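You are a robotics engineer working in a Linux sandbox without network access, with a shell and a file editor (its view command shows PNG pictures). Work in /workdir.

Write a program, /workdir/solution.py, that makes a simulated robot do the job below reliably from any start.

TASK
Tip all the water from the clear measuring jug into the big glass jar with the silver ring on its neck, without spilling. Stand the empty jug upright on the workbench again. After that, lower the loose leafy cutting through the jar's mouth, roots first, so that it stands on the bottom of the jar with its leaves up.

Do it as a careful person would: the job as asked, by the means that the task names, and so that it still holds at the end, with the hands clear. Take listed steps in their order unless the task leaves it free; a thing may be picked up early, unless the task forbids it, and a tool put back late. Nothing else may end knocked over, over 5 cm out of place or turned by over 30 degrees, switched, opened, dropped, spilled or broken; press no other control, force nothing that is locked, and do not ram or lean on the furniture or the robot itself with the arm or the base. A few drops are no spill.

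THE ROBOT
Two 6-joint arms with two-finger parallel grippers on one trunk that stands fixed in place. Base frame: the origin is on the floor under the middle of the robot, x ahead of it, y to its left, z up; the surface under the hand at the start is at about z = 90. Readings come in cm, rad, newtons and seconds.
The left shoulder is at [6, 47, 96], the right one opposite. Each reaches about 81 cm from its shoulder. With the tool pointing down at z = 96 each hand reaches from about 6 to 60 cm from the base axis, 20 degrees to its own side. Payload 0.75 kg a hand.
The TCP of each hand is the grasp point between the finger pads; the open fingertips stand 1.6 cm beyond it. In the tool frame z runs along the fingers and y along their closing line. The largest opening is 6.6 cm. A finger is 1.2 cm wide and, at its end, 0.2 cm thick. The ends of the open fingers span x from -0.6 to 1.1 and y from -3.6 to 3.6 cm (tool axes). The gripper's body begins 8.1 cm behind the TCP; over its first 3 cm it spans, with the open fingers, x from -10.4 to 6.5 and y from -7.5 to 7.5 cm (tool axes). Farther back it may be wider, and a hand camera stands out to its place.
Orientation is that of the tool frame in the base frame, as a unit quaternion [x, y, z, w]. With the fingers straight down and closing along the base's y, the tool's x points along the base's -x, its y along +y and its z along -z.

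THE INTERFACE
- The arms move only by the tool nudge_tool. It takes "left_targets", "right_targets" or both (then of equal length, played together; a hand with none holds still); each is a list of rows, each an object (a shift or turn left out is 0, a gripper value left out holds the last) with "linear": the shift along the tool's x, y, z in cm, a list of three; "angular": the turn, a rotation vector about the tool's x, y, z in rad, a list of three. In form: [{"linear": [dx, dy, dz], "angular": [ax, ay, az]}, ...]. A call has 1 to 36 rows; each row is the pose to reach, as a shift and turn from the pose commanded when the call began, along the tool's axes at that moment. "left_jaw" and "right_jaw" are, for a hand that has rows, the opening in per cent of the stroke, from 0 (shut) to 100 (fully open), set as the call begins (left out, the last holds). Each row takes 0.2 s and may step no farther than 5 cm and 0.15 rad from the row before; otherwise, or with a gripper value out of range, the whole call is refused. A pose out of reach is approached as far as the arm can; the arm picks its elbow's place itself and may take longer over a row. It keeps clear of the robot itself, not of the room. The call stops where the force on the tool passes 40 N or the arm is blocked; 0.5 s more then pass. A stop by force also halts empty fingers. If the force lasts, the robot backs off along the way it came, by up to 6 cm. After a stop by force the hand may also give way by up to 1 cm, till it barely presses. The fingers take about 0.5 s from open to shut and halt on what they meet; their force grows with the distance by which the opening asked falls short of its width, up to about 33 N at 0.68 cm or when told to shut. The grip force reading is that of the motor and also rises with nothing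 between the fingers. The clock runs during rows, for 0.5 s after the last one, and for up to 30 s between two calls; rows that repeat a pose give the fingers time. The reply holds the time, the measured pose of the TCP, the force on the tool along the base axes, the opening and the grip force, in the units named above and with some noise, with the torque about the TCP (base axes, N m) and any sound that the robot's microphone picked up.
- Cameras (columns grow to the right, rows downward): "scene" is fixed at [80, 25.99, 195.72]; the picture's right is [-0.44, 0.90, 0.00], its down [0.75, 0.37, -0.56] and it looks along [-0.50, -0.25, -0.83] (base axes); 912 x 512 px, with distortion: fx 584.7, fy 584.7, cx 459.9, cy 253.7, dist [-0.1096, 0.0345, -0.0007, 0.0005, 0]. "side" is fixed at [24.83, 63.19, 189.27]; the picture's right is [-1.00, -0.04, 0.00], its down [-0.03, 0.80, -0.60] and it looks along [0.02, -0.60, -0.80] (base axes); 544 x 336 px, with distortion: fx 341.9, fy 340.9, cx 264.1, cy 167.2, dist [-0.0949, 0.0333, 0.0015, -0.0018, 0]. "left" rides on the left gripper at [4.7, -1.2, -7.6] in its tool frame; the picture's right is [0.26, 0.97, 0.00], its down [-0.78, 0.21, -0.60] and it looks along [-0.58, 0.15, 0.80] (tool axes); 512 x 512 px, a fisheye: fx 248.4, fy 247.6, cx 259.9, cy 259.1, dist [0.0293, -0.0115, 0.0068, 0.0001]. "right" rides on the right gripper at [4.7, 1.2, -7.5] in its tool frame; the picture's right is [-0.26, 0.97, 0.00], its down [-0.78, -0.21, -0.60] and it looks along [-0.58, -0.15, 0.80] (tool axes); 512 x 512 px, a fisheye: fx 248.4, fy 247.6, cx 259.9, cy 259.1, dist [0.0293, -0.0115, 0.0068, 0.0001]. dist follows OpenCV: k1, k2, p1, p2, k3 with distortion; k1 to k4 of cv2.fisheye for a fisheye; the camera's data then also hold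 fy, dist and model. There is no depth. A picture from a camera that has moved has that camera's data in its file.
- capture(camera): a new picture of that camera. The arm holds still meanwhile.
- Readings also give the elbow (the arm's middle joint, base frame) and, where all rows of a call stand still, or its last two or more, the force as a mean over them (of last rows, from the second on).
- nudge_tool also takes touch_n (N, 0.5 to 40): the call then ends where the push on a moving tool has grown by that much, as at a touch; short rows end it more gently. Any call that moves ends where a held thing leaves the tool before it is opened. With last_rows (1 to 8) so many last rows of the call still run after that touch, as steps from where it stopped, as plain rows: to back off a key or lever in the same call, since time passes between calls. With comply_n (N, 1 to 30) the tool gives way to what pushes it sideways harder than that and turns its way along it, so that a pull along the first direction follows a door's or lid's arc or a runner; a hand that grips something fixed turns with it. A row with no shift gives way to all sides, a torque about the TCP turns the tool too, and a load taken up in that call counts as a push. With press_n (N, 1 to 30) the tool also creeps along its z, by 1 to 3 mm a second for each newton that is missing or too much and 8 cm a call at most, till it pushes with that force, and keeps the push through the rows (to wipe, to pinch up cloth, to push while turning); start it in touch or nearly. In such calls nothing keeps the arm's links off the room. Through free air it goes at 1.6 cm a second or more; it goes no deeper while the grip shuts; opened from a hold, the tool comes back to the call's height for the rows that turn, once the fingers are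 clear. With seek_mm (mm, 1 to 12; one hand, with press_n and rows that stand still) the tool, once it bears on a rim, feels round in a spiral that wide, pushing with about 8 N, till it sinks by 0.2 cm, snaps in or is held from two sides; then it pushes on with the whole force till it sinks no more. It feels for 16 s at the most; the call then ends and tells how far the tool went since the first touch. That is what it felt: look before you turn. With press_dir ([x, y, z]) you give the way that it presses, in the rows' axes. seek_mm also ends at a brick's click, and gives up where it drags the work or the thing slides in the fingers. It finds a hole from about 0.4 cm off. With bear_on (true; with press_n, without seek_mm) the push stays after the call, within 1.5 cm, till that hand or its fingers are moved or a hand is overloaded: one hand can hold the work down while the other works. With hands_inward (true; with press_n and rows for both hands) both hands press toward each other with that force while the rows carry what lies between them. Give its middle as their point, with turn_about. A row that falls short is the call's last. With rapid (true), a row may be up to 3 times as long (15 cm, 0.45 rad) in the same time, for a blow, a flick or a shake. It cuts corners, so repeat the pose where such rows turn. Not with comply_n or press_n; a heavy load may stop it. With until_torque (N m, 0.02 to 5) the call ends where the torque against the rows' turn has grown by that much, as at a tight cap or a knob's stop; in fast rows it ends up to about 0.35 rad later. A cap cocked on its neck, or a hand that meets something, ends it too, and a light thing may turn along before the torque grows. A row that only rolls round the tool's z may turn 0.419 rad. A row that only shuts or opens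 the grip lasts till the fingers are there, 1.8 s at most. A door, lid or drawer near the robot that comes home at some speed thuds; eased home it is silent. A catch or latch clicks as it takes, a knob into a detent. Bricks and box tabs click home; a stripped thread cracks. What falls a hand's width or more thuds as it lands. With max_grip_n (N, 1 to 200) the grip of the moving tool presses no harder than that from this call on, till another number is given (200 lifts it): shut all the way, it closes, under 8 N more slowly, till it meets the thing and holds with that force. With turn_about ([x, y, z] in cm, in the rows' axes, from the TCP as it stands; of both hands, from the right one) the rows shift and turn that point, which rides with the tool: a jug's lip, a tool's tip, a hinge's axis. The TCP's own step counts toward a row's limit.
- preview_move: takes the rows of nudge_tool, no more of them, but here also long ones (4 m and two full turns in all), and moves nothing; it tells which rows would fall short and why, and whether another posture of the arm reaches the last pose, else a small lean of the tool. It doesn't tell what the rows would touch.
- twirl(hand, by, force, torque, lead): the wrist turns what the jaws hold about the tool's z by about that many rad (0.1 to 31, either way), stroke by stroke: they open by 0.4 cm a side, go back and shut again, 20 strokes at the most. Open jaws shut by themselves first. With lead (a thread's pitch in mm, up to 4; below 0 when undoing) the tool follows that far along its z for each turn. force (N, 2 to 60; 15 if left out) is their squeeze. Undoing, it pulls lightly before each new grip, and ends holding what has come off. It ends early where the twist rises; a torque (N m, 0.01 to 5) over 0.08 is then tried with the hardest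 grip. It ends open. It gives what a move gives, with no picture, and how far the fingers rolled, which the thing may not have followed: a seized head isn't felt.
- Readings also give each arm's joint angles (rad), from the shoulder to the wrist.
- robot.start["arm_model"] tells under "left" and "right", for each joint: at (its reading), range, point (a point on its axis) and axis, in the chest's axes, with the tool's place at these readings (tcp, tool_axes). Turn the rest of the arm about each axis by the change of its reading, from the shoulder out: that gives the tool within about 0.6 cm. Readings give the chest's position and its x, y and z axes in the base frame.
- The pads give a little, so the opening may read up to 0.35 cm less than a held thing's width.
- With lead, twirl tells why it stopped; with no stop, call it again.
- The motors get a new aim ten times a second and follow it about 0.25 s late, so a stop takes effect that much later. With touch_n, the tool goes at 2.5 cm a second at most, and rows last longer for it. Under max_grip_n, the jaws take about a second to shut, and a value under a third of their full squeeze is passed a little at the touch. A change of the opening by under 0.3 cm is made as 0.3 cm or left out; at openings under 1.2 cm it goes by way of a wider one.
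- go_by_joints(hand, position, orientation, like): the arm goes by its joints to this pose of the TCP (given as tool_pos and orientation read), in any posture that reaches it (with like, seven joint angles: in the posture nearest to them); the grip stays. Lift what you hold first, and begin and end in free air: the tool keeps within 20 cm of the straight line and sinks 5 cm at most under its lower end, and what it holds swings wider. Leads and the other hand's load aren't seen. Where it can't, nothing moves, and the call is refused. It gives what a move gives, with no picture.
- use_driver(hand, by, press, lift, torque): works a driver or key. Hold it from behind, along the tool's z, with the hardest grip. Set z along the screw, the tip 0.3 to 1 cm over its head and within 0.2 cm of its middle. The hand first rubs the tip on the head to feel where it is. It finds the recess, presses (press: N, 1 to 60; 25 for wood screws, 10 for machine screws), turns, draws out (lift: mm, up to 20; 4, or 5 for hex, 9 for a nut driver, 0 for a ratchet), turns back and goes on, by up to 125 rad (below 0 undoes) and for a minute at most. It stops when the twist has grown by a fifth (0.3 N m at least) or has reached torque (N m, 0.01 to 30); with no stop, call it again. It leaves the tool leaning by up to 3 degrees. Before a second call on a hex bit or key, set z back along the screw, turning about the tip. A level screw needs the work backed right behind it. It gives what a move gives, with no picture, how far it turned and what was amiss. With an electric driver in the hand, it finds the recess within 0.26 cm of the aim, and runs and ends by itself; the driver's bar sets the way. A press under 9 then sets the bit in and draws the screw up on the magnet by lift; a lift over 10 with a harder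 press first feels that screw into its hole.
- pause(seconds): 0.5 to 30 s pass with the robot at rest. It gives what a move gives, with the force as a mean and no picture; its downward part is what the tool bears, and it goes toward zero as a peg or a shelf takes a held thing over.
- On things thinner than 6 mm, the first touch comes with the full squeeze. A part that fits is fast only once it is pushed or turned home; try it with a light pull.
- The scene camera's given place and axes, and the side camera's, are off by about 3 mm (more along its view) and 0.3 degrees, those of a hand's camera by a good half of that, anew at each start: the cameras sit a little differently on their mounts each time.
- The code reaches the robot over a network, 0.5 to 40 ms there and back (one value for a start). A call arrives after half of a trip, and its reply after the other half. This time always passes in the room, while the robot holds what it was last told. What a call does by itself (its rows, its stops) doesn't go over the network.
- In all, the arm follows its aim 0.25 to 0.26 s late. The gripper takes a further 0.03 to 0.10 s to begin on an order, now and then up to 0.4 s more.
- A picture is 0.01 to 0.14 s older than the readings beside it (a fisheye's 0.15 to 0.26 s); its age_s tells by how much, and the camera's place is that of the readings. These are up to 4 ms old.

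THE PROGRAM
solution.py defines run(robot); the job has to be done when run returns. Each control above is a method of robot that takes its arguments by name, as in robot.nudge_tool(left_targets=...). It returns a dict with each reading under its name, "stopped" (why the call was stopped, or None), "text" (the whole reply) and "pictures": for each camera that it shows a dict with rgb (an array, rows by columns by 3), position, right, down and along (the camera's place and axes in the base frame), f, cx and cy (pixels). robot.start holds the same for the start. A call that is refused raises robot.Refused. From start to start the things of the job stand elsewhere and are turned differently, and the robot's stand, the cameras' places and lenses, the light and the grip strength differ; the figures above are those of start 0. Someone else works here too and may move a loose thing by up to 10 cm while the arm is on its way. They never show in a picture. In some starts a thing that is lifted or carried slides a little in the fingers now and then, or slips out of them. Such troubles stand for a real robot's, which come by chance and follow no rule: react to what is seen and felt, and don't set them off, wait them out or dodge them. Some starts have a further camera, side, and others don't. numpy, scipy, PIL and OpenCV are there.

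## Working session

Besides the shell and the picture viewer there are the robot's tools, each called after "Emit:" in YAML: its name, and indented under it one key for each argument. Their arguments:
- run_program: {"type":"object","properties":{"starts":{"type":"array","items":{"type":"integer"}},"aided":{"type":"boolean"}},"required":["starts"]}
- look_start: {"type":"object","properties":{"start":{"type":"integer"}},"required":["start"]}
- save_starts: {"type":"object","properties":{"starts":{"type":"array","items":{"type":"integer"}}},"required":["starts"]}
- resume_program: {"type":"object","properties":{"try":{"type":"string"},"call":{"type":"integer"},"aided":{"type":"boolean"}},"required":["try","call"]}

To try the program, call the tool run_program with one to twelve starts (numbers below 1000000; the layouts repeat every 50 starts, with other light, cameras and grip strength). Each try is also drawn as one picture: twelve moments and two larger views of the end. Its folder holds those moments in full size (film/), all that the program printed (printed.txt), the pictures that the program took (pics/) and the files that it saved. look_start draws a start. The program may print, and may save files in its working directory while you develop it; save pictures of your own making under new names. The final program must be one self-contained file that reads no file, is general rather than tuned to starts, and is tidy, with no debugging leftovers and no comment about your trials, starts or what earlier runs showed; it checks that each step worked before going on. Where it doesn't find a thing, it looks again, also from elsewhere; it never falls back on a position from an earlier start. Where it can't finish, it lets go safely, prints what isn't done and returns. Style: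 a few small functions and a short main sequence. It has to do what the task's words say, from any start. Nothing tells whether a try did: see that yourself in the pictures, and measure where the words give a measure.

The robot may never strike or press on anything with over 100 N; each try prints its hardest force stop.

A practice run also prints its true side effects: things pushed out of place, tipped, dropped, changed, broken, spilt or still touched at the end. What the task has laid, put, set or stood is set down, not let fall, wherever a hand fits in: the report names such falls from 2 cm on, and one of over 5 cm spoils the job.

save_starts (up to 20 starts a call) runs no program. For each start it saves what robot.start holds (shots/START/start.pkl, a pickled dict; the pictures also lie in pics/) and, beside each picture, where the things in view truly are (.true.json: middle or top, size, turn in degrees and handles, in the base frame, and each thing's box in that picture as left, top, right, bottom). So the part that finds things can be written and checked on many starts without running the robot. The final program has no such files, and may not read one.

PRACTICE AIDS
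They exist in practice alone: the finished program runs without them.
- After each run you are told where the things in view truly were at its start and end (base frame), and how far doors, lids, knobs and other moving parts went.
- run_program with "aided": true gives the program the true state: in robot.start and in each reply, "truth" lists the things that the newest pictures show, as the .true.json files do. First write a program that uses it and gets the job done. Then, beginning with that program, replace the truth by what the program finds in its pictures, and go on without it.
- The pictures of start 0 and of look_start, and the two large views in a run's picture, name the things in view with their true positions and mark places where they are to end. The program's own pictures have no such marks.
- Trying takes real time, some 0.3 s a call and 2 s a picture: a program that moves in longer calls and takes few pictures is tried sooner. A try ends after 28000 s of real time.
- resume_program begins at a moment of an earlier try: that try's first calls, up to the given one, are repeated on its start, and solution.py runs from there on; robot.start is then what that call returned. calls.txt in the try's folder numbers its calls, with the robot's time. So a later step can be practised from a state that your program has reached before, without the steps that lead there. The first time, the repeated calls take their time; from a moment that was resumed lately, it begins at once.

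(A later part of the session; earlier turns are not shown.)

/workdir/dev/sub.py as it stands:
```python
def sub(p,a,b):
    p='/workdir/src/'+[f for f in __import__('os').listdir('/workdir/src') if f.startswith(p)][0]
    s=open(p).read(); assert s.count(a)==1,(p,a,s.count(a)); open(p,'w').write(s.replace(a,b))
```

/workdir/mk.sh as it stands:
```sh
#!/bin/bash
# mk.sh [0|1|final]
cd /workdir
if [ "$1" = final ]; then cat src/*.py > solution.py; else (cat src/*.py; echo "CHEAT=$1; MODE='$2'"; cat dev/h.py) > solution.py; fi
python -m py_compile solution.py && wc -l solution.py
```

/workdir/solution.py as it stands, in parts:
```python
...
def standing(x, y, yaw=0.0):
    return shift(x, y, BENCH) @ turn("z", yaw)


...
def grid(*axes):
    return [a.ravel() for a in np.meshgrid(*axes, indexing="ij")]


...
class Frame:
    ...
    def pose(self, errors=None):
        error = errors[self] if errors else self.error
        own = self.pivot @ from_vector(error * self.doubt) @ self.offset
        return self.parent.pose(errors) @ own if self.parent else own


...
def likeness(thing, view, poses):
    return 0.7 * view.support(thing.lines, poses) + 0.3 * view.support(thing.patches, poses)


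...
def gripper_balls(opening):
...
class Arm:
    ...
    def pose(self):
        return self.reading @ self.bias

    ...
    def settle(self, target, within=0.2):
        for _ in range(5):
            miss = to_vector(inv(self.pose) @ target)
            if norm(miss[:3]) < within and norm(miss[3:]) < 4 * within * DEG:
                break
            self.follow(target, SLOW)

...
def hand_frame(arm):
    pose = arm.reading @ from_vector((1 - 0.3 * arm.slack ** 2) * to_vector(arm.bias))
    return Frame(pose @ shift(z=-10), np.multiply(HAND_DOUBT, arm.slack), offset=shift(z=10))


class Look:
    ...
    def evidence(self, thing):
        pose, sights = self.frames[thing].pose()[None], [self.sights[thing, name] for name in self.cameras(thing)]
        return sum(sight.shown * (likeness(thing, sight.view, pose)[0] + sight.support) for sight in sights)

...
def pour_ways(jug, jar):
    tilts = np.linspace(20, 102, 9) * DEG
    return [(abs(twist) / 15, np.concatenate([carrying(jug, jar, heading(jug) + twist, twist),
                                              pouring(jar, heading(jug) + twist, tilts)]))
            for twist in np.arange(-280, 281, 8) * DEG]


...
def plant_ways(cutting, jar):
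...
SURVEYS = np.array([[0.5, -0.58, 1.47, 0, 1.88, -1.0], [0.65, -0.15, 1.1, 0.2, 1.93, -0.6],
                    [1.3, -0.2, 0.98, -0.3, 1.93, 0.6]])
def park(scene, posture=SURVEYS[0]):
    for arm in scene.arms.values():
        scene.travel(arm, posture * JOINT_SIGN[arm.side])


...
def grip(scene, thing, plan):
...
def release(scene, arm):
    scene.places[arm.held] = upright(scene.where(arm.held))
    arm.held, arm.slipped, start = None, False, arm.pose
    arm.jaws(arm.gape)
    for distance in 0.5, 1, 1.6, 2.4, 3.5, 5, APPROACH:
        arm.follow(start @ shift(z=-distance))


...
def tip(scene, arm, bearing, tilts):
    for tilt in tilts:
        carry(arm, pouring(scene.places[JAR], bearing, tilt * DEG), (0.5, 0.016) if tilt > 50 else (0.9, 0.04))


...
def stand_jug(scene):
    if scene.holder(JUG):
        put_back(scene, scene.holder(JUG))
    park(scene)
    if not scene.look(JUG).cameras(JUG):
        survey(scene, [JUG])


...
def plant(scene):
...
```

View /workdir/pics/a.png

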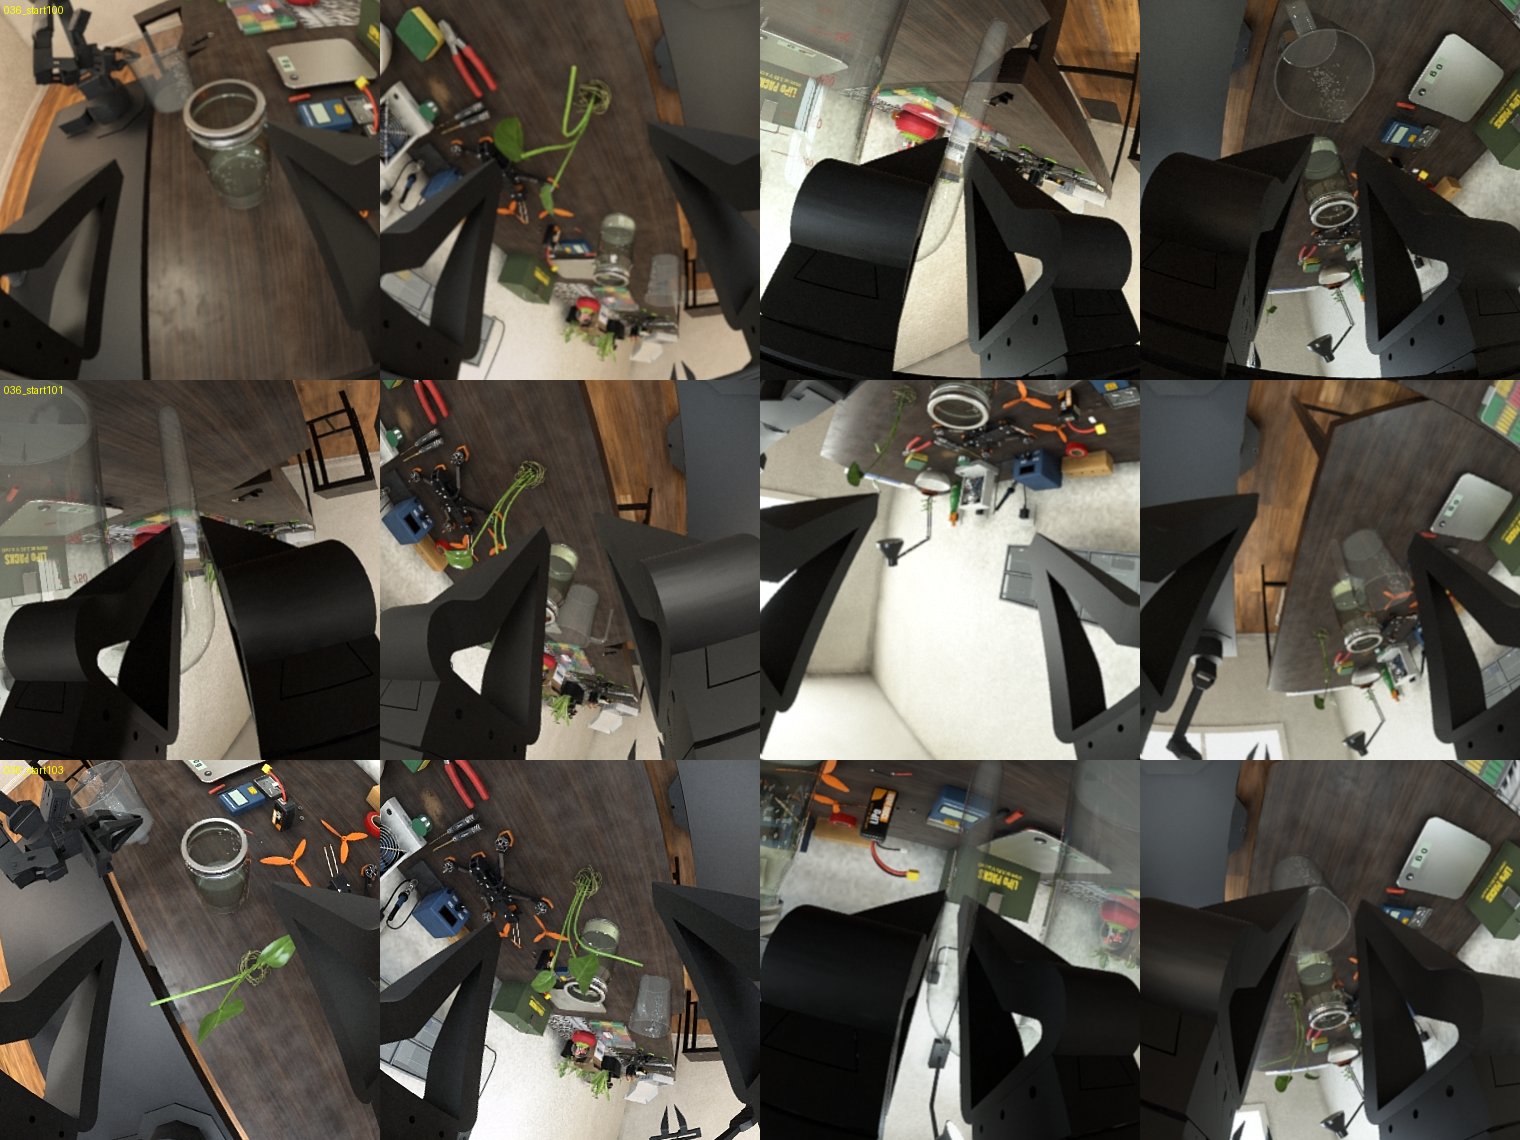

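```bash
cd /workdir; python - <<'E'
import sys; sys.path.insert(0,'dev')
from sub import sub
def doc(p,head,text):
    ind=' '*(len(head)-len(head.lstrip())+4)
    sub(p,head+'\n',head+'\n'+ind+'"""'+text+'"""\n')
doc('a','def standing(x, y, yaw=0.0):','The pose of something upright on the bench.')
doc('a','def grid(*axes):','Every combination of the values, as one flat array for each axis.')
doc('c','def likeness(thing, view, poses):','How much the picture looks like the thing at each pose.')
doc('d','def gripper_balls(opening):',"The gripper's bulk as rows of x, y, z and radius, in the tool's frame.")
doc('e','    def settle(self, target, within=0.2):','Make up for what the soft joints fall short of the target.')
doc('f','def hand_frame(arm):',"The hand's true pose as a frame to fit; the less sure its bias, the more of it is given up.")
doc('f','    def evidence(self, thing):','How well the pictures bear the fit out; each camera adds up to 2.')
doc('g','def pour_ways(jug, jar):',"The jug's ways from the bench to full tilt, one for each side of the jar.")
doc('g','def plant_ways(cutting, jar):',"The cutting's ways from the bench to the jar's floor, one for each turn that it may make.")
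doc('h','def park(scene, posture=SURVEYS[0]):','Take both hands to a posture above the bench.')
doc('h','def grip(scene, thing, plan):','Take hold of the thing as planned.')
doc('h','def release(scene, arm):','Open the fingers and draw them straight back.')
doc('h','def tip(scene, arm, bearing, tilts):',"Turn the jug about its lip through tilts given in degrees.")
doc('h','def stand_jug(scene):','Stand the jug where it was taken up, and see that it stands.')
doc('h','def plant(scene):',"Stand the cutting on the jar's floor, unless it is there already, and see that it stays.")
sub('h','''    """The pouring itself goes without a halt, as a thin trickle would cling to the jug and run down its outside."""
''','''    """Aim the jug while nothing flows, then empty it without a halt, as a trickle would run down its outside."""
''')
E
awk 'length>120 {print FILENAME": "FNR": "length}' src/*.py; ./mk.sh final; cp solution.py final_v1.py; grep -n "#" solution.py | grep -v -- "----"; grep -n "print\|open(" solution.py; tail -32 solution.py
```

```text
1232 solution.py
866:# A way reaches the jar after `carry` poses. At pose `key`, the other hand's camera has to see the points `watched`.
1208:        print(f"{step.__name__.replace('_', ' ')}: {trouble}")
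1232:        print("Not done:", ", ".join(step.__name__.replace("_", " ") for step in steps))
    park(scene)


def succeeds(step, scene):
    try:
        step(scene)
    except (Trouble, ValueError, scene.robot.Refused) as trouble:
        print(f"{step.__name__.replace('_', ' ')}: {trouble}")
        return False
    return True


def attempt(step, scene):
    """Do a step; after a trouble, let go and begin it anew."""
    for _ in range(5):
        if succeeds(step, scene):
            return True
        if not any(succeeds(let_go, scene) for _ in range(3)):
            break
    return False


def raise_hands(scene):
    park(scene, RAISED)


def run(robot):
    scene, steps = Scene(robot), [raise_hands, pour, stand_jug, plant]
    while steps and attempt(steps[0], scene):
        steps.pop(0)
    if steps:
        print("Not done:", ", ".join(step.__name__.replace("_", " ") for step in steps))
```

Emit:
run_program:
  starts: [30,31,32,33,34,35,36,37,38,39]

```text
start 30: the program ran to its end; ended at 350 s after 239 calls; force stops 0; side effects: none; picture: runs/037_start30/film.png
truly, at the start (base frame, cm): measuring jug middle [41.0, 30.8, 97.2], turned 177.0 degrees; big mason jar middle [35.5, 9.5, 98.7], turned -44.0 degrees; workbench top top [58.5, -18.0, 90.0], turned -90.0 degrees; pothos cutting middle [36.3, -22.7, 103.9], turned -105.0 degrees; mason jar top [35.5, 9.5, 90.4], turned -44.0 degrees; bottle opener middle [35.5, 60.4, 90.6], turned -146.0 degrees; key ring middle [38.7, 62.5, 90.3], turned to -0.5 degrees (shut -5.0, open 150.0); pliers middle [51.4, -44.1, 90.8], turned -90.0 degrees; case clip middle [47.8, 62.1, 91.3], turned to -0.0 degrees (shut 0.0, open 90.0); kitchen scale tare button middle [53.9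, 31.5, 91.9], slid to -0.0 (shut 0.0, open 0.2); sponge middle [58.0, -53.5, 91.6]; 9 mm heat-shrink tube middle [56.2, 57.9, 90.6], turned -90.0 degrees; 9 mm heat-shrink tube middle [56.1, 58.9, 90.6], turned -90.0 degrees; second drone motor middle [51.7, -26.2, 91.9], turned to -0.0 degrees (shut 0.0, open 360.0); 9 mm heat-shrink tube middle [56.1, 59.9, 90.6], turned -90.0 degrees; 9 mm heat-shrink tube middle [56.2, 60.9, 90.6], turned -90.0 degrees
truly, at the end (base frame, cm): measuring jug middle [40.8, 30.7, 97.2], turned 177.0 degrees; big mason jar middle [35.5, 9.5, 98.7], turned -44.0 degrees; workbench top top [58.5, -18.0, 90.0], turned -90.0 degrees; pothos cutting middle [32.6, 13.8, 104.4], turned -81.0 degrees; mason jar top [35.5, 9.5, 90.4], turned -44.0 degrees; jar ring middle [35.5, 9.5, 106.6], turned -44.0 degrees; bottle opener middle [35.5, 60.4, 90.6], turned -146.0 degrees; pliers middle [51.4, -44.1, 90.8], turned -90.0 degrees; second drone motor middle [51.7, -26.2, 91.9], turned to -0.0 degrees (shut 0.0, open 360.0)
truly, parts that move: key ring turns from -5 (shut) to 150 (open) degrees: -0.5 at the start, -0.5 to -0.5 on the way, -0.5 at the end; case clip turns from 0 (shut) to 90 (open) degrees: -0 at the start, -0 to -0 on the way, -0 at the end; kitchen scale tare button slides from 0 (shut) to 2 (open) mm: -0 at the start, -0 to -0 on the way, -0 at the end; second drone motor turns from 0 (shut) to 360 (open) degrees: -0 at the start, -0 to -0 on the way, -0 at the end; second drone motor turns from 0 (shut) to 360 (open) degrees: -0 at the start, -0 to -0 on the way, -0 at the end; second drone motor turns from 0 (shut) to 360 (open) degrees: -0 at the start, -0 to -0 on the way, -0 at the end; second drone motor turns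 from 0 (shut) to 360 (open) degrees: -0 at the start, -0 to -0 on the way, -0 at the end

start 31: the program ran to its end; ended at 353 s after 246 calls; force stops 0; side effects: none; picture: runs/037_start31/film.png
truly, at the start (base frame, cm): measuring jug middle [44.1, 24.9, 97.2], turned 115.0 degrees; big mason jar middle [47.4, 2.1, 98.7], turned 94.0 degrees; workbench top top [63.5, -23.0, 90.0], turned -90.0 degrees; pothos cutting middle [43.1, -40.3, 103.9], turned 69.0 degrees; mason jar top [47.4, 2.1, 90.4], turned 94.0 degrees; bottle opener middle [40.5, 55.4, 90.6], turned -146.0 degrees; case clip middle [52.8, 57.1, 91.3], turned to -0.0 degrees (shut 0.0, open 90.0); pliers middle [56.4, -49.1, 90.8], turned -90.0 degrees; second drone motor middle [56.7, -31.2, 91.9], turned to -0.0 degrees (shut 0.0, open 360.0); 9 mm heat-shrink tube middle [61.2, 52.9, 90.6], turned -90.0 degrees; 9 mm heat-shrink tube middle [61.1, 53.9, 90.6], turned -90.0 degrees; 9 mm heat-shrink tube middle [61.1, 54.9, 90.6], turned -90.0 degrees; 9 mm heat-shrink tube middle [61.2, 55.9, 90.6], turned -90.0 degrees; 9 mm heat-shrink tube middle [61.2, 56.9, 90.6], turned -90.0 degrees; 9 mm heat-shrink tube middle [61.2, 57.9, 90.6], turned -90.0 degrees; 9 mm heat-shrink tube middle [61.1, 59.6, 90.6], turned -90.0 degrees
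truly, at the end (base frame, cm): measuring jug middle [44.6, 24.4, 97.2], turned 117.0 degrees; big mason jar middle [47.4, 2.1, 98.7], turned 94.0 degrees; workbench top top [63.5, -23.0, 90.0], turned -90.0 degrees; pothos cutting middle [52.5, 1.7, 104.3], turned 153.0 degrees; mason jar top [47.4, 2.1, 90.4], turned 94.0 degrees; bottle opener middle [40.5, 55.4, 90.6], turned -146.0 degrees
truly, parts that move: case clip turns from 0 (shut) to 90 (open) degrees: -0 at the start, -0 to -0 on the way, -0 at the end; second drone motor turns from 0 (shut) to 360 (open) degrees: -0 at the start, -0 to -0 on the way, -0 at the end; key ring turns from -5 (shut) to 150 (open) degrees: -0.5 at the start, -0.5 to -0.5 on the way, -0.5 at the end; kitchen scale tare button slides from 0 (shut) to 2 (open) mm: -0 at the start, -0 to -0 on the way, -0 at the end; second drone motor turns from 0 (shut) to 360 (open) degrees: -0 at the start, -0 to -0 on the way, -0 at the end; second drone motor turns from 0 (shut) to 360 (open) degrees: -0 at the start, -0 to -0 on the way, -0 at the end; second drone motor turns from 0 (shut) to 360 (open) degrees: -0 at the start, -0 to -0 on the way, -0 at the end; second drone motor turns from 0 (shut) to 360 (open) degrees: -0 at the start, -0 to -0 on the way, -0 at the end

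start 32: the program ran to its end; ended at 410 s after 302 calls; force stops 0; side effects: none; picture: runs/037_start32/film.png
truly, at the start (base frame, cm): measuring jug middle [36.5, 25.4, 97.2], turned -96.0 degrees; big mason jar middle [40.9, 7.0, 98.7], turned -135.0 degrees; workbench top top [58.5, -8.0, 90.0], turned -90.0 degrees; pothos cutting middle [34.6, -16.8, 103.9], turned 112.0 degrees; mason jar top [40.9, 7.0, 90.4], turned -135.0 degrees; kitchen scale tare button middle [53.9, 41.5, 91.9], slid to -0.0 (shut 0.0, open 0.2); bottle opener middle [35.5, 70.4, 90.6], turned -146.0 degrees; pliers middle [51.4, -34.1, 90.8], turned -90.0 degrees; 9 mm heat-shrink tube middle [53.5, 36.7, 90.4], turned -85.0 degrees; sponge middle [58.0, -43.5, 91.6]; 9 mm heat-shrink tube middle [54.7, 35.0, 90.4], turned -93.0 degrees; pack C yellow plug middle [60.0, 26.8, 101.0], turned 5.0 degrees; pack checker middle [56.2, 30.0, 91.3], turned -90.0 degrees; kitchen scale middle [62.5, 47.0, 90.9], turned -90.0 degrees; red battery lead middle [59.8, 22.6, 100.0]; black battery lead middle [60.3, 22.5, 100.3]
truly, at the end (base frame, cm): measuring jug middle [36.8, 25.4, 97.2], turned -95.0 degrees; big mason jar middle [40.9, 7.0, 98.7], turned -135.0 degrees; workbench top top [58.5, -8.0, 90.0], turned -90.0 degrees; pothos cutting middle [44.7, 4.6, 104.3], turned 128.0 degrees; mason jar top [40.9, 7.0, 90.4], turned -135.0 degrees; jar ring middle [40.9, 7.0, 106.6], turned -135.0 degrees; pliers middle [51.4, -34.1, 90.8], turned -90.0 degrees
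truly, parts that move: kitchen scale tare button slides from 0 (shut) to 2 (open) mm: -0 at the start, -0 to -0 on the way, -0 at the end; second drone motor turns from 0 (shut) to 360 (open) degrees: -0 at the start, -0 to -0 on the way, -0 at the end; second drone motor turns from 0 (shut) to 360 (open) degrees: -0 at the start, -0 to -0 on the way, -0 at the end; second drone motor turns from 0 (shut) to 360 (open) degrees: -0 at the start, -0 to -0 on the way, -0 at the end; second drone motor turns from 0 (shut) to 360 (open) degrees: -0 at the start, -0 to -0 on the way, -0 at the end

start 33: the program ran to its end; ended at 378 s after 242 calls; force stops 0; side effects: none; picture: runs/037_start33/film.png
truly, at the start (base frame, cm): measuring jug middle [39.6, 32.8, 97.2], turned -97.0 degrees; big mason jar middle [27.8, 7.3, 98.7], turned -120.0 degrees; workbench top top [58.5, -18.0, 90.0], turned -90.0 degrees; pothos cutting middle [27.5, -17.8, 103.9], turned -94.0 degrees; mason jar top [27.8, 7.3, 90.4], turned -120.0 degrees; bottle opener middle [35.5, 60.4, 90.6], turned -146.0 degrees; pliers middle [51.4, -44.1, 90.8], turned -90.0 degrees; case clip middle [47.8, 62.1, 91.3], turned to -0.0 degrees (shut 0.0, open 90.0); kitchen scale tare button middle [53.9, 31.5, 91.9], slid to -0.0 (shut 0.0, open 0.2); sponge middle [58.0, -53.5, 91.6]; 9 mm heat-shrink tube middle [56.2, 57.9, 90.6], turned -90.0 degrees; 9 mm heat-shrink tube middle [56.1, 58.9, 90.6], turned -90.0 degrees; second drone motor middle [51.7, -26.2, 91.9], turned to -0.0 degrees (shut 0.0, open 360.0); 9 mm heat-shrink tube middle [56.1, 59.9, 90.6], turned -90.0 degrees; 9 mm heat-shrink tube middle [56.2, 60.9, 90.6], turned -90.0 degrees; 9 mm heat-shrink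 tube middle [56.2, 61.9, 90.6], turned -90.0 degrees
truly, at the end (base frame, cm): measuring jug middle [39.8, 32.5, 97.2], turned -98.0 degrees; big mason jar middle [27.8, 7.3, 98.7], turned -120.0 degrees; workbench top top [58.5, -18.0, 90.0], turned -90.0 degrees; pothos cutting middle [26.3, 11.8, 104.3], turned -100.0 degrees; mason jar top [27.8, 7.3, 90.4], turned -120.0 degrees; jar ring middle [27.8, 7.3, 106.6], turned -120.0 degrees; bottle opener middle [35.5, 60.4, 90.6], turned -146.0 degrees; pliers middle [51.4, -44.1, 90.8], turned -90.0 degrees; second drone motor middle [51.7, -26.2, 91.9], turned to -0.0 degrees (shut 0.0, open 360.0)
truly, parts that move: case clip turns from 0 (shut) to 90 (open) degrees: -0 at the start, -0 to -0 on the way, -0 at the end; kitchen scale tare button slides from 0 (shut) to 2 (open) mm: -0 at the start, -0 to -0 on the way, -0 at the end; second drone motor turns from 0 (shut) to 360 (open) degrees: -0 at the start, -0 to -0 on the way, -0 at the end; second drone motor turns from 0 (shut) to 360 (open) degrees: -0 at the start, -0 to -0 on the way, -0 at the end; second drone motor turns from 0 (shut) to 360 (open) degrees: -0 at the start, -0 to -0 on the way, -0 at the end

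start 34: the program ran to its end; ended at 348 s after 241 calls; force stops 0; side effects: none; picture: runs/037_start34/film.png
truly, at the start (base frame, cm): measuring jug middle [37.8, 32.3, 97.2], turned 75.0 degrees; big mason jar middle [27.0, 4.9, 98.7], turned 89.0 degrees; workbench top top [58.5, -18.0, 90.0], turned -90.0 degrees; pothos cutting middle [32.1, -15.8, 103.9], turned 178.0 degrees; mason jar top [27.0, 4.9, 90.4], turned 89.0 degrees; bottle opener middle [35.5, 60.4, 90.6], turned -146.0 degrees; key ring middle [38.7, 62.5, 90.3], turned to -0.5 degrees (shut -5.0, open 150.0); pliers middle [51.4, -44.1, 90.8], turned -90.0 degrees; case clip middle [47.8, 62.1, 91.3], turned to -0.0 degrees (shut 0.0, open 90.0); 4 mm heat-shrink tube middle [50.9, 64.3, 90.7], turned -90.0 degrees; kitchen scale tare button middle [53.9, 31.5, 91.9], slid to -0.0 (shut 0.0, open 0.2); 4 mm heat-shrink tube middle [50.7, 65.2, 90.7], turned -90.0 degrees; 4 mm heat-shrink tube middle [51.2, 64.8, 90.7], turned -90.0 degrees; 4 mm heat-shrink tube middle [50.7, 65.6, 90.7], turned -90.0 degrees; sponge middle [58.0, -53.5, 91.6]; 4 mm heat-shrink tube middle [51.0, 66.0, 90.7], turned -89.0 degrees
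truly, at the end (base frame, cm): measuring jug middle [38.5, 31.6, 97.2], turned 73.0 degrees; big mason jar middle [27.0, 4.9, 98.7], turned 89.0 degrees; workbench top top [58.5, -18.0, 90.0], turned -90.0 degrees; pothos cutting middle [30.5, 8.9, 104.4], turned -155.0 degrees; mason jar top [27.0, 4.9, 90.4], turned 89.0 degrees; jar ring middle [27.0, 4.9, 106.6], turned 89.0 degrees; bottle opener middle [35.5, 60.4, 90.6], turned -146.0 degrees; pliers middle [51.4, -44.1, 90.8], turned -90.0 degrees; second drone motor middle [51.7, -26.2, 91.9], turned to -0.0 degrees (shut 0.0, open 360.0)
truly, parts that move: key ring turns from -5 (shut) to 150 (open) degrees: -0.5 at the start, -0.5 to -0.5 on the way, -0.5 at the end; case clip turns from 0 (shut) to 90 (open) degrees: -0 at the start, -0 to -0 on the way, -0 at the end; kitchen scale tare button slides from 0 (shut) to 2 (open) mm: -0 at the start, -0 to -0 on the way, -0 at the end; second drone motor turns from 0 (shut) to 360 (open) degrees: -0 at the start, -0 to -0 on the way, -0 at the end; second drone motor turns from 0 (shut) to 360 (open) degrees: -0 at the start, -0 to -0 on the way, -0 at the end; second drone motor turns from 0 (shut) to 360 (open) degrees: -0 at the start, -0 to -0 on the way, -0 at the end

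start 35: the program ran to its end; ended at 368 s after 244 calls; force stops 0; side effects: none; picture: runs/037_start35/film.png
truly, at the start (base frame, cm): measuring jug middle [44.1, 30.9, 97.2], turned -171.0 degrees; big mason jar middle [32.0, -2.0, 98.7], turned -180.0 degrees; workbench top top [63.5, -23.0, 90.0], turned -90.0 degrees; pothos cutting middle [36.7, -23.6, 103.9], turned 41.0 degrees; mason jar top [32.0, -2.0, 90.4], turned -180.0 degrees; bottle opener middle [40.5, 55.4, 90.6], turned -146.0 degrees; key ring middle [43.7, 57.5, 90.3], turned to -0.5 degrees (shut -5.0, open 150.0); case clip middle [52.8, 57.1, 91.3], turned to -0.0 degrees (shut 0.0, open 90.0); pliers middle [56.4, -49.1, 90.8], turned -90.0 degrees; 4 mm heat-shrink tube middle [56.0, 53.1, 90.7], turned -90.0 degrees; 4 mm heat-shrink tube middle [56.1, 53.5, 90.7], turned -90.0 degrees; 4 mm heat-shrink tube middle [56.0, 53.9, 90.7], turned -90.0 degrees; 4 mm heat-shrink tube middle [56.1, 54.3, 90.7], turned -90.0 degrees; 4 mm heat-shrink tube middle [56.0, 54.7, 90.7], turned -90.0 degrees; second drone motor middle [56.7, -31.2, 91.9], turned to -0.0 degrees (shut 0.0, open 360.0); 9 mm heat-shrink tube middle [61.2, 52.9, 90.6], turned -90.0 degrees
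truly, at the end (base frame, cm): measuring jug middle [44.8, 31.0, 97.2], turned -170.0 degrees; big mason jar middle [32.0, -2.0, 98.7], turned -180.0 degrees; workbench top top [63.5, -23.0, 90.0], turned -90.0 degrees; pothos cutting middle [34.1, -6.2, 104.3], turned 93.0 degrees; mason jar top [32.0, -2.0, 90.4], turned -180.0 degrees; jar ring middle [32.0, -2.0, 106.6], turned -180.0 degrees
truly, parts that move: key ring turns from -5 (shut) to 150 (open) degrees: -0.5 at the start, -0.5 to -0.5 on the way, -0.5 at the end; case clip turns from 0 (shut) to 90 (open) degrees: -0 at the start, -0 to -0 on the way, -0 at the end; second drone motor turns from 0 (shut) to 360 (open) degrees: -0 at the start, -0 to -0 on the way, -0 at the end; kitchen scale tare button slides from 0 (shut) to 2 (open) mm: -0 at the start, -0 to -0 on the way, -0 at the end; second drone motor turns from 0 (shut) to 360 (open) degrees: -0 at the start, -0 to -0 on the way, -0 at the end; second drone motor turns from 0 (shut) to 360 (open) degrees: -0 at the start, -0 to -0 on the way, -0 at the end

start 36: the program ran to its end; ended at 482 s after 330 calls; force stops 0; side effects: none; picture: runs/037_start36/film.png
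truly, at the start (base frame, cm): measuring jug middle [37.7, 31.9, 97.2], turned 83.0 degrees; big mason jar middle [38.1, 3.2, 98.7], turned 111.0 degrees; workbench top top [58.5, -18.0, 90.0], turned -90.0 degrees; pothos cutting middle [35.7, -19.2, 103.9], turned -138.0 degrees; mason jar top [38.1, 3.2, 90.4], turned 111.0 degrees; bottle opener middle [35.5, 60.4, 90.6], turned -146.0 degrees; pliers middle [51.4, -44.1, 90.8], turned -90.0 degrees; case clip middle [47.8, 62.1, 91.3], turned to -0.0 degrees (shut 0.0, open 90.0); kitchen scale tare button middle [53.9, 31.5, 91.9], slid to -0.0 (shut 0.0, open 0.2); sponge middle [58.0, -53.5, 91.6]; 9 mm heat-shrink tube middle [56.2, 57.9, 90.6], turned -90.0 degrees; 9 mm heat-shrink tube middle [56.1, 58.9, 90.6], turned -90.0 degrees; second drone motor middle [51.7, -26.2, 91.9], turned to -0.0 degrees (shut 0.0, open 360.0); 9 mm heat-shrink tube middle [56.1, 59.9, 90.6], turned -90.0 degrees; 9 mm heat-shrink tube middle [56.2, 60.9, 90.6], turned -90.0 degrees; 9 mm heat-shrink tube middle [56.2, 61.9, 90.6], turned -90.0 degrees
truly, at the end (base frame, cm): measuring jug middle [37.8, 31.6, 97.2], turned 85.0 degrees; big mason jar middle [38.1, 3.2, 98.7], turned 111.0 degrees; workbench top top [58.5, -18.0, 90.0], turned -90.0 degrees; pothos cutting middle [38.8, 8.0, 104.3], turned -122.0 degrees; mason jar top [38.1, 3.2, 90.4], turned 111.0 degrees; jar ring middle [38.1, 3.2, 106.6], turned 111.0 degrees; bottle opener middle [35.5, 60.4, 90.6], turned -146.0 degrees; pliers middle [51.4, -44.1, 90.8], turned -90.0 degrees; second drone motor middle [51.7, -26.2, 91.9], turned to -0.0 degrees (shut 0.0, open 360.0)
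truly, parts that move: case clip turns from 0 (shut) to 90 (open) degrees: -0 at the start, -0 to -0 on the way, -0 at the end; kitchen scale tare button slides from 0 (shut) to 2 (open) mm: -0 at the start, -0 to -0 on the way, -0 at the end; second drone motor turns from 0 (shut) to 360 (open) degrees: -0 at the start, -0 to -0 on the way, -0 at the end; key ring turns from -5 (shut) to 150 (open) degrees: -0.5 at the start, -0.5 to -0.5 on the way, -0.5 at the end; second drone motor turns from 0 (shut) to 360 (open) degrees: -0 at the start, -0 to -0 on the way, -0 at the end; second drone motor turns from 0 (shut) to 360 (open) degrees: -0 at the start, -0 to -0 on the way, -0 at the end; second drone motor turns from 0 (shut) to 360 (open) degrees: -0 at the start, -0 to -0 on the way, -0 at the end
pour: there is no way to bring the jug to the jar

start 37: the program ran to its end; ended at 364 s after 239 calls; force stops 0; side effects: none; picture: runs/037_start37/film.png
truly, at the start (base frame, cm): measuring jug middle [37.1, 44.4, 97.2], turned 179.0 degrees; big mason jar middle [28.3, 11.8, 98.7], turned 80.0 degrees; workbench top top [58.5, -13.0, 90.0], turned -90.0 degrees; pothos cutting middle [32.6, -15.5, 103.9], turned -118.0 degrees; mason jar top [28.3, 11.8, 90.4], turned 80.0 degrees; kitchen scale tare button middle [53.9, 36.5, 91.9], slid to -0.0 (shut 0.0, open 0.2); 4 mm heat-shrink tube middle [50.8, 62.6, 90.7], turned -90.0 degrees; bottle opener middle [35.5, 65.4, 90.6], turned -146.0 degrees; 4 mm heat-shrink tube middle [51.0, 63.1, 90.7], turned -90.0 degrees; 4 mm heat-shrink tube middle [51.1, 63.5, 90.7], turned -90.0 degrees; 4 mm heat-shrink tube middle [51.0, 63.9, 90.7], turned -90.0 degrees; 4 mm heat-shrink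 tube middle [51.1, 64.3, 90.7], turned -90.0 degrees; case clip middle [47.8, 67.1, 91.3], turned to -0.0 degrees (shut 0.0, open 90.0); key ring middle [38.7, 67.5, 90.3], turned to -0.5 degrees (shut -5.0, open 150.0); 4 mm heat-shrink tube middle [51.0, 64.7, 90.7], turned -90.0 degrees; 9 mm heat-shrink tube middle [53.5, 31.7, 90.4], turned -85.0 degrees
truly, at the end (base frame, cm): measuring jug middle [37.4, 44.5, 97.2], turned 179.0 degrees; big mason jar middle [28.3, 11.8, 98.7], turned 80.0 degrees; workbench top top [58.5, -13.0, 90.0], turned -90.0 degrees; pothos cutting middle [27.8, 17.0, 104.4], turned -106.0 degrees; mason jar top [28.3, 11.8, 90.4], turned 80.0 degrees; jar ring middle [28.3, 11.8, 106.6], turned 80.0 degrees; pliers middle [51.4, -39.1, 90.8], turned -90.0 degrees
truly, parts that move: kitchen scale tare button slides from 0 (shut) to 2 (open) mm: -0 at the start, -0 to -0 on the way, -0 at the end; case clip turns from 0 (shut) to 90 (open) degrees: -0 at the start, -0 to -0 on the way, -0 at the end; key ring turns from -5 (shut) to 150 (open) degrees: -0.5 at the start, -0.5 to -0.5 on the way, -0.5 at the end; second drone motor turns from 0 (shut) to 360 (open) degrees: -0 at the start, -0 to -0 on the way, -0 at the end; second drone motor turns from 0 (shut) to 360 (open) degrees: -0 at the start, -0 to -0 on the way, -0 at the end; second drone motor turns from 0 (shut) to 360 (open) degrees: -0 at the start, -0 to -0 on the way, -0 at the end; second drone motor turns from 0 (shut) to 360 (open) degrees: -0 at the start, -0 to -0 on the way, -0 at the end

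start 38: the program ran to its end; ended at 349 s after 237 calls; force stops 0; side effects: none; picture: runs/037_start38/film.png
truly, at the start (base frame, cm): measuring jug middle [35.1, 23.2, 97.2], turned 113.0 degrees; big mason jar middle [46.8, -4.7, 98.7], turned -93.0 degrees; workbench top top [63.5, -13.0, 90.0], turned -90.0 degrees; pothos cutting middle [35.6, -21.3, 103.9], turned -103.0 degrees; mason jar top [46.8, -4.7, 90.4], turned -93.0 degrees; bottle opener middle [40.5, 65.4, 90.6], turned -146.0 degrees; pliers middle [56.4, -39.1, 90.8], turned -90.0 degrees; kitchen scale tare button middle [58.9, 36.5, 91.9], slid to -0.0 (shut 0.0, open 0.2); case clip middle [52.8, 67.1, 91.3], turned to -0.0 degrees (shut 0.0, open 90.0); sponge middle [63.0, -48.5, 91.6]; 9 mm heat-shrink tube middle [58.5, 31.7, 90.4], turned -85.0 degrees; 9 mm heat-shrink tube middle [59.7, 30.0, 90.4], turned -93.0 degrees; 9 mm heat-shrink tube middle [61.2, 62.9, 90.6], turned -90.0 degrees; 9 mm heat-shrink tube middle [61.1, 63.9, 90.6], turned -90.0 degrees; 9 mm heat-shrink tube middle [61.1, 64.9, 90.6], turned -90.0 degrees; second drone motor middle [56.7, -21.2, 91.9], turned to -0.0 degrees (shut 0.0, open 360.0)
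truly, at the end (base frame, cm): measuring jug middle [36.1, 23.1, 97.2], turned 114.0 degrees; big mason jar middle [46.8, -4.7, 98.7], turned -92.0 degrees; workbench top top [63.5, -13.0, 90.0], turned -90.0 degrees; pothos cutting middle [46.3, 0.1, 104.3], turned -108.0 degrees; mason jar top [46.8, -4.7, 90.4], turned -92.0 degrees; jar ring middle [46.8, -4.7, 106.6], turned -92.0 degrees
truly, parts that move: kitchen scale tare button slides from 0 (shut) to 2 (open) mm: -0 at the start, -0 to -0 on the way, -0 at the end; case clip turns from 0 (shut) to 90 (open) degrees: -0 at the start, -0 to -0 on the way, -0 at the end; second drone motor turns from 0 (shut) to 360 (open) degrees: -0 at the start, -0 to -0 on the way, -0 at the end; second drone motor turns from 0 (shut) to 360 (open) degrees: -0 at the start, -0 to -0 on the way, -0 at the end; second drone motor turns from 0 (shut) to 360 (open) degrees: -0 at the start, -0 to -0 on the way, -0 at the end; second drone motor turns from 0 (shut) to 360 (open) degrees: -0 at the start, -0 to -0 on the way, -0 at the end; second drone motor turns from 0 (shut) to 360 (open) degrees: -0 at the start, -0 to -0 on the way, -0 at the end

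start 39: the program ran to its end; ended at 372 s after 248 calls; force stops 0; side effects: none; picture: runs/037_start39/film.png
truly, at the start (base frame, cm): measuring jug middle [39.6, 33.1, 97.2], turned 103.0 degrees; big mason jar middle [35.0, -4.6, 98.7], turned 107.0 degrees; workbench top top [58.5, -23.0, 90.0], turned -90.0 degrees; pothos cutting middle [32.8, -27.4, 103.9], turned -147.0 degrees; mason jar top [35.0, -4.6, 90.4], turned 107.0 degrees; bottle opener middle [35.5, 55.4, 90.6], turned -146.0 degrees; key ring middle [38.7, 57.5, 90.3], turned to -0.5 degrees (shut -5.0, open 150.0); case clip middle [47.8, 57.1, 91.3], turned to -0.0 degrees (shut 0.0, open 90.0); pliers middle [51.4, -49.1, 90.8], turned -90.0 degrees; second drone motor middle [51.7, -31.2, 91.9], turned to -0.0 degrees (shut 0.0, open 360.0); 9 mm heat-shrink tube middle [56.2, 52.9, 90.6], turned -90.0 degrees; 9 mm heat-shrink tube middle [56.1, 53.9, 90.6], turned -90.0 degrees; 9 mm heat-shrink tube middle [56.1, 54.9, 90.6], turned -90.0 degrees; 9 mm heat-shrink tube middle [56.2, 55.9, 90.6], turned -90.0 degrees; 9 mm heat-shrink tube middle [56.2, 56.9, 90.6], turned -90.0 degrees; 9 mm heat-shrink tube middle [56.2, 57.9, 90.6], turned -90.0 degrees
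truly, at the end (base frame, cm): measuring jug middle [39.5, 33.4, 97.2], turned 105.0 degrees; big mason jar middle [35.0, -4.6, 98.7], turned 107.0 degrees; workbench top top [58.5, -23.0, 90.0], turned -90.0 degrees; pothos cutting middle [37.0, 0.0, 104.3], turned -136.0 degrees; mason jar top [35.0, -4.6, 90.4], turned 107.0 degrees; jar ring middle [35.0, -4.6, 106.6], turned 107.0 degrees; bottle opener middle [35.5, 55.4, 90.6], turned -146.0 degrees; second drone motor middle [51.7, -31.2, 91.9], turned to -0.0 degrees (shut 0.0, open 360.0); pliers middle [51.4, -49.1, 90.8], turned -90.0 degrees
truly, parts that move: key ring turns from -5 (shut) to 150 (open) degrees: -0.5 at the start, -0.5 to -0.5 on the way, -0.5 at the end; case clip turns from 0 (shut) to 90 (open) degrees: -0 at the start, -0 to -0 on the way, -0 at the end; second drone motor turns from 0 (shut) to 360 (open) degrees: -0 at the start, -0 to -0 on the way, -0 at the end; kitchen scale tare button slides from 0 (shut) to 2 (open) mm: -0 at the start, -0 to -0 on the way, -0 at the end; second drone motor turns from 0 (shut) to 360 (open) degrees: -0 at the start, -0 to -0 on the way, -0 at the end; second drone motor turns from 0 (shut) to 360 (open) degrees: -0 at the start, -0 to -0 on the way, -0 at the end
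```

```bash
cd /workdir
ls runs/037_start30/film | head -20; cat > dev/verify.py <<'E'
"""Crops of the scene camera: jug and jar before the pour, the last tilt, and the end."""
import sys,glob,json,re,numpy as np
from PIL import Image,ImageDraw
def pics(d,c): return sorted(glob.glob(f'{d}/pics/*_{c}.png'),key=lambda f:int(f.split('/')[-1].split('_')[0]))
def px(j,p):
    q=np.array([j['right'],j['down'],j['along']])@(np.array(p)-j['position']); x=q[:2]/q[2]; return x*(1+j['dist'][0]*x@x)*j['f']+[j['cx'],j['cy']]
places=eval(sys.argv[2]); rows=[]
for s,(jug,jar) in places.items():
    d=f'runs/{sys.argv[1]}_start{s}'; P=pics(d,'scene'); j=json.load(open(P[0][:-3]+'json'))
    calls=[l.split() for l in open(d+'/calls.txt') if l[0].isdigit()]
    k=[i for i in range(1,len(calls)-1) if calls[i][3]=='pause' and calls[i-1][3]=='capture' and calls[i+1][3]!='capture'][-1]
    n=sum(c[3]=='capture' for c in calls[:k])//3
    L,R=pics(d,'left'),pics(d,'right'); last=sorted(glob.glob(d+'/film/*'))
    row=Image.new('RGB',(1500,300))
    def crop(f,p,r):
        im=Image.open(f).convert('RGB'); u=px(j,p)*im.width/912; r*=im.width/912
        return im.crop((u[0]-r,u[1]-r,u[0]+r,u[1]+r)).resize((300,300),Image.LANCZOS).point(lambda v:255*(v/255)**0.7)
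    end=[f for f in last if 'left' not in f and 'right' not in f][-1]
    parts=[crop(P[1],[*jug,97],55),Image.open(R[n]).convert('RGB').crop((86,86,426,426)).resize((300,300)),crop(P[n+3],[*jug,97],55),crop(P[n+3],[*jar,99],55),crop(end,[*jar,104],75)]
    for i,im in enumerate(parts): row.paste(im,(300*i,0))
    ImageDraw.Draw(row).text((4,4),f'start {s}',fill='yellow'); rows.append(np.array(row))
Image.fromarray(np.vstack(rows)).save(sys.argv[3])
E
python dev/verify.py 037 "{30:((41,30.8),(35.5,9.5)),31:((44.1,24.9),(47.4,2.1)),32:((36.5,25.4),(40.9,7)),33:((39.6,32.8),(27.8,7.3)),34:((37.8,32.3),(27,4.9))}" pics/a.png
python dev/verify.py 037 "{35:((44.1,30.9),(32,-2)),36:((37.7,31.9),(38.1,3.2)),37:((37.1,44.4),(28.3,11.8)),38:((35.1,23.2),(46.8,-4.7)),39:((39.6,33.1),(35,-4.6))}" pics/b.png
```

```text
00_0s.png
01_54s.png
02_66s.png
03_93s.png
04_112s.png
05_142s.png
06_174s.png
07_244s.png
08_280s.png
09_306s.png
10_315s.png
11_350s.png
```

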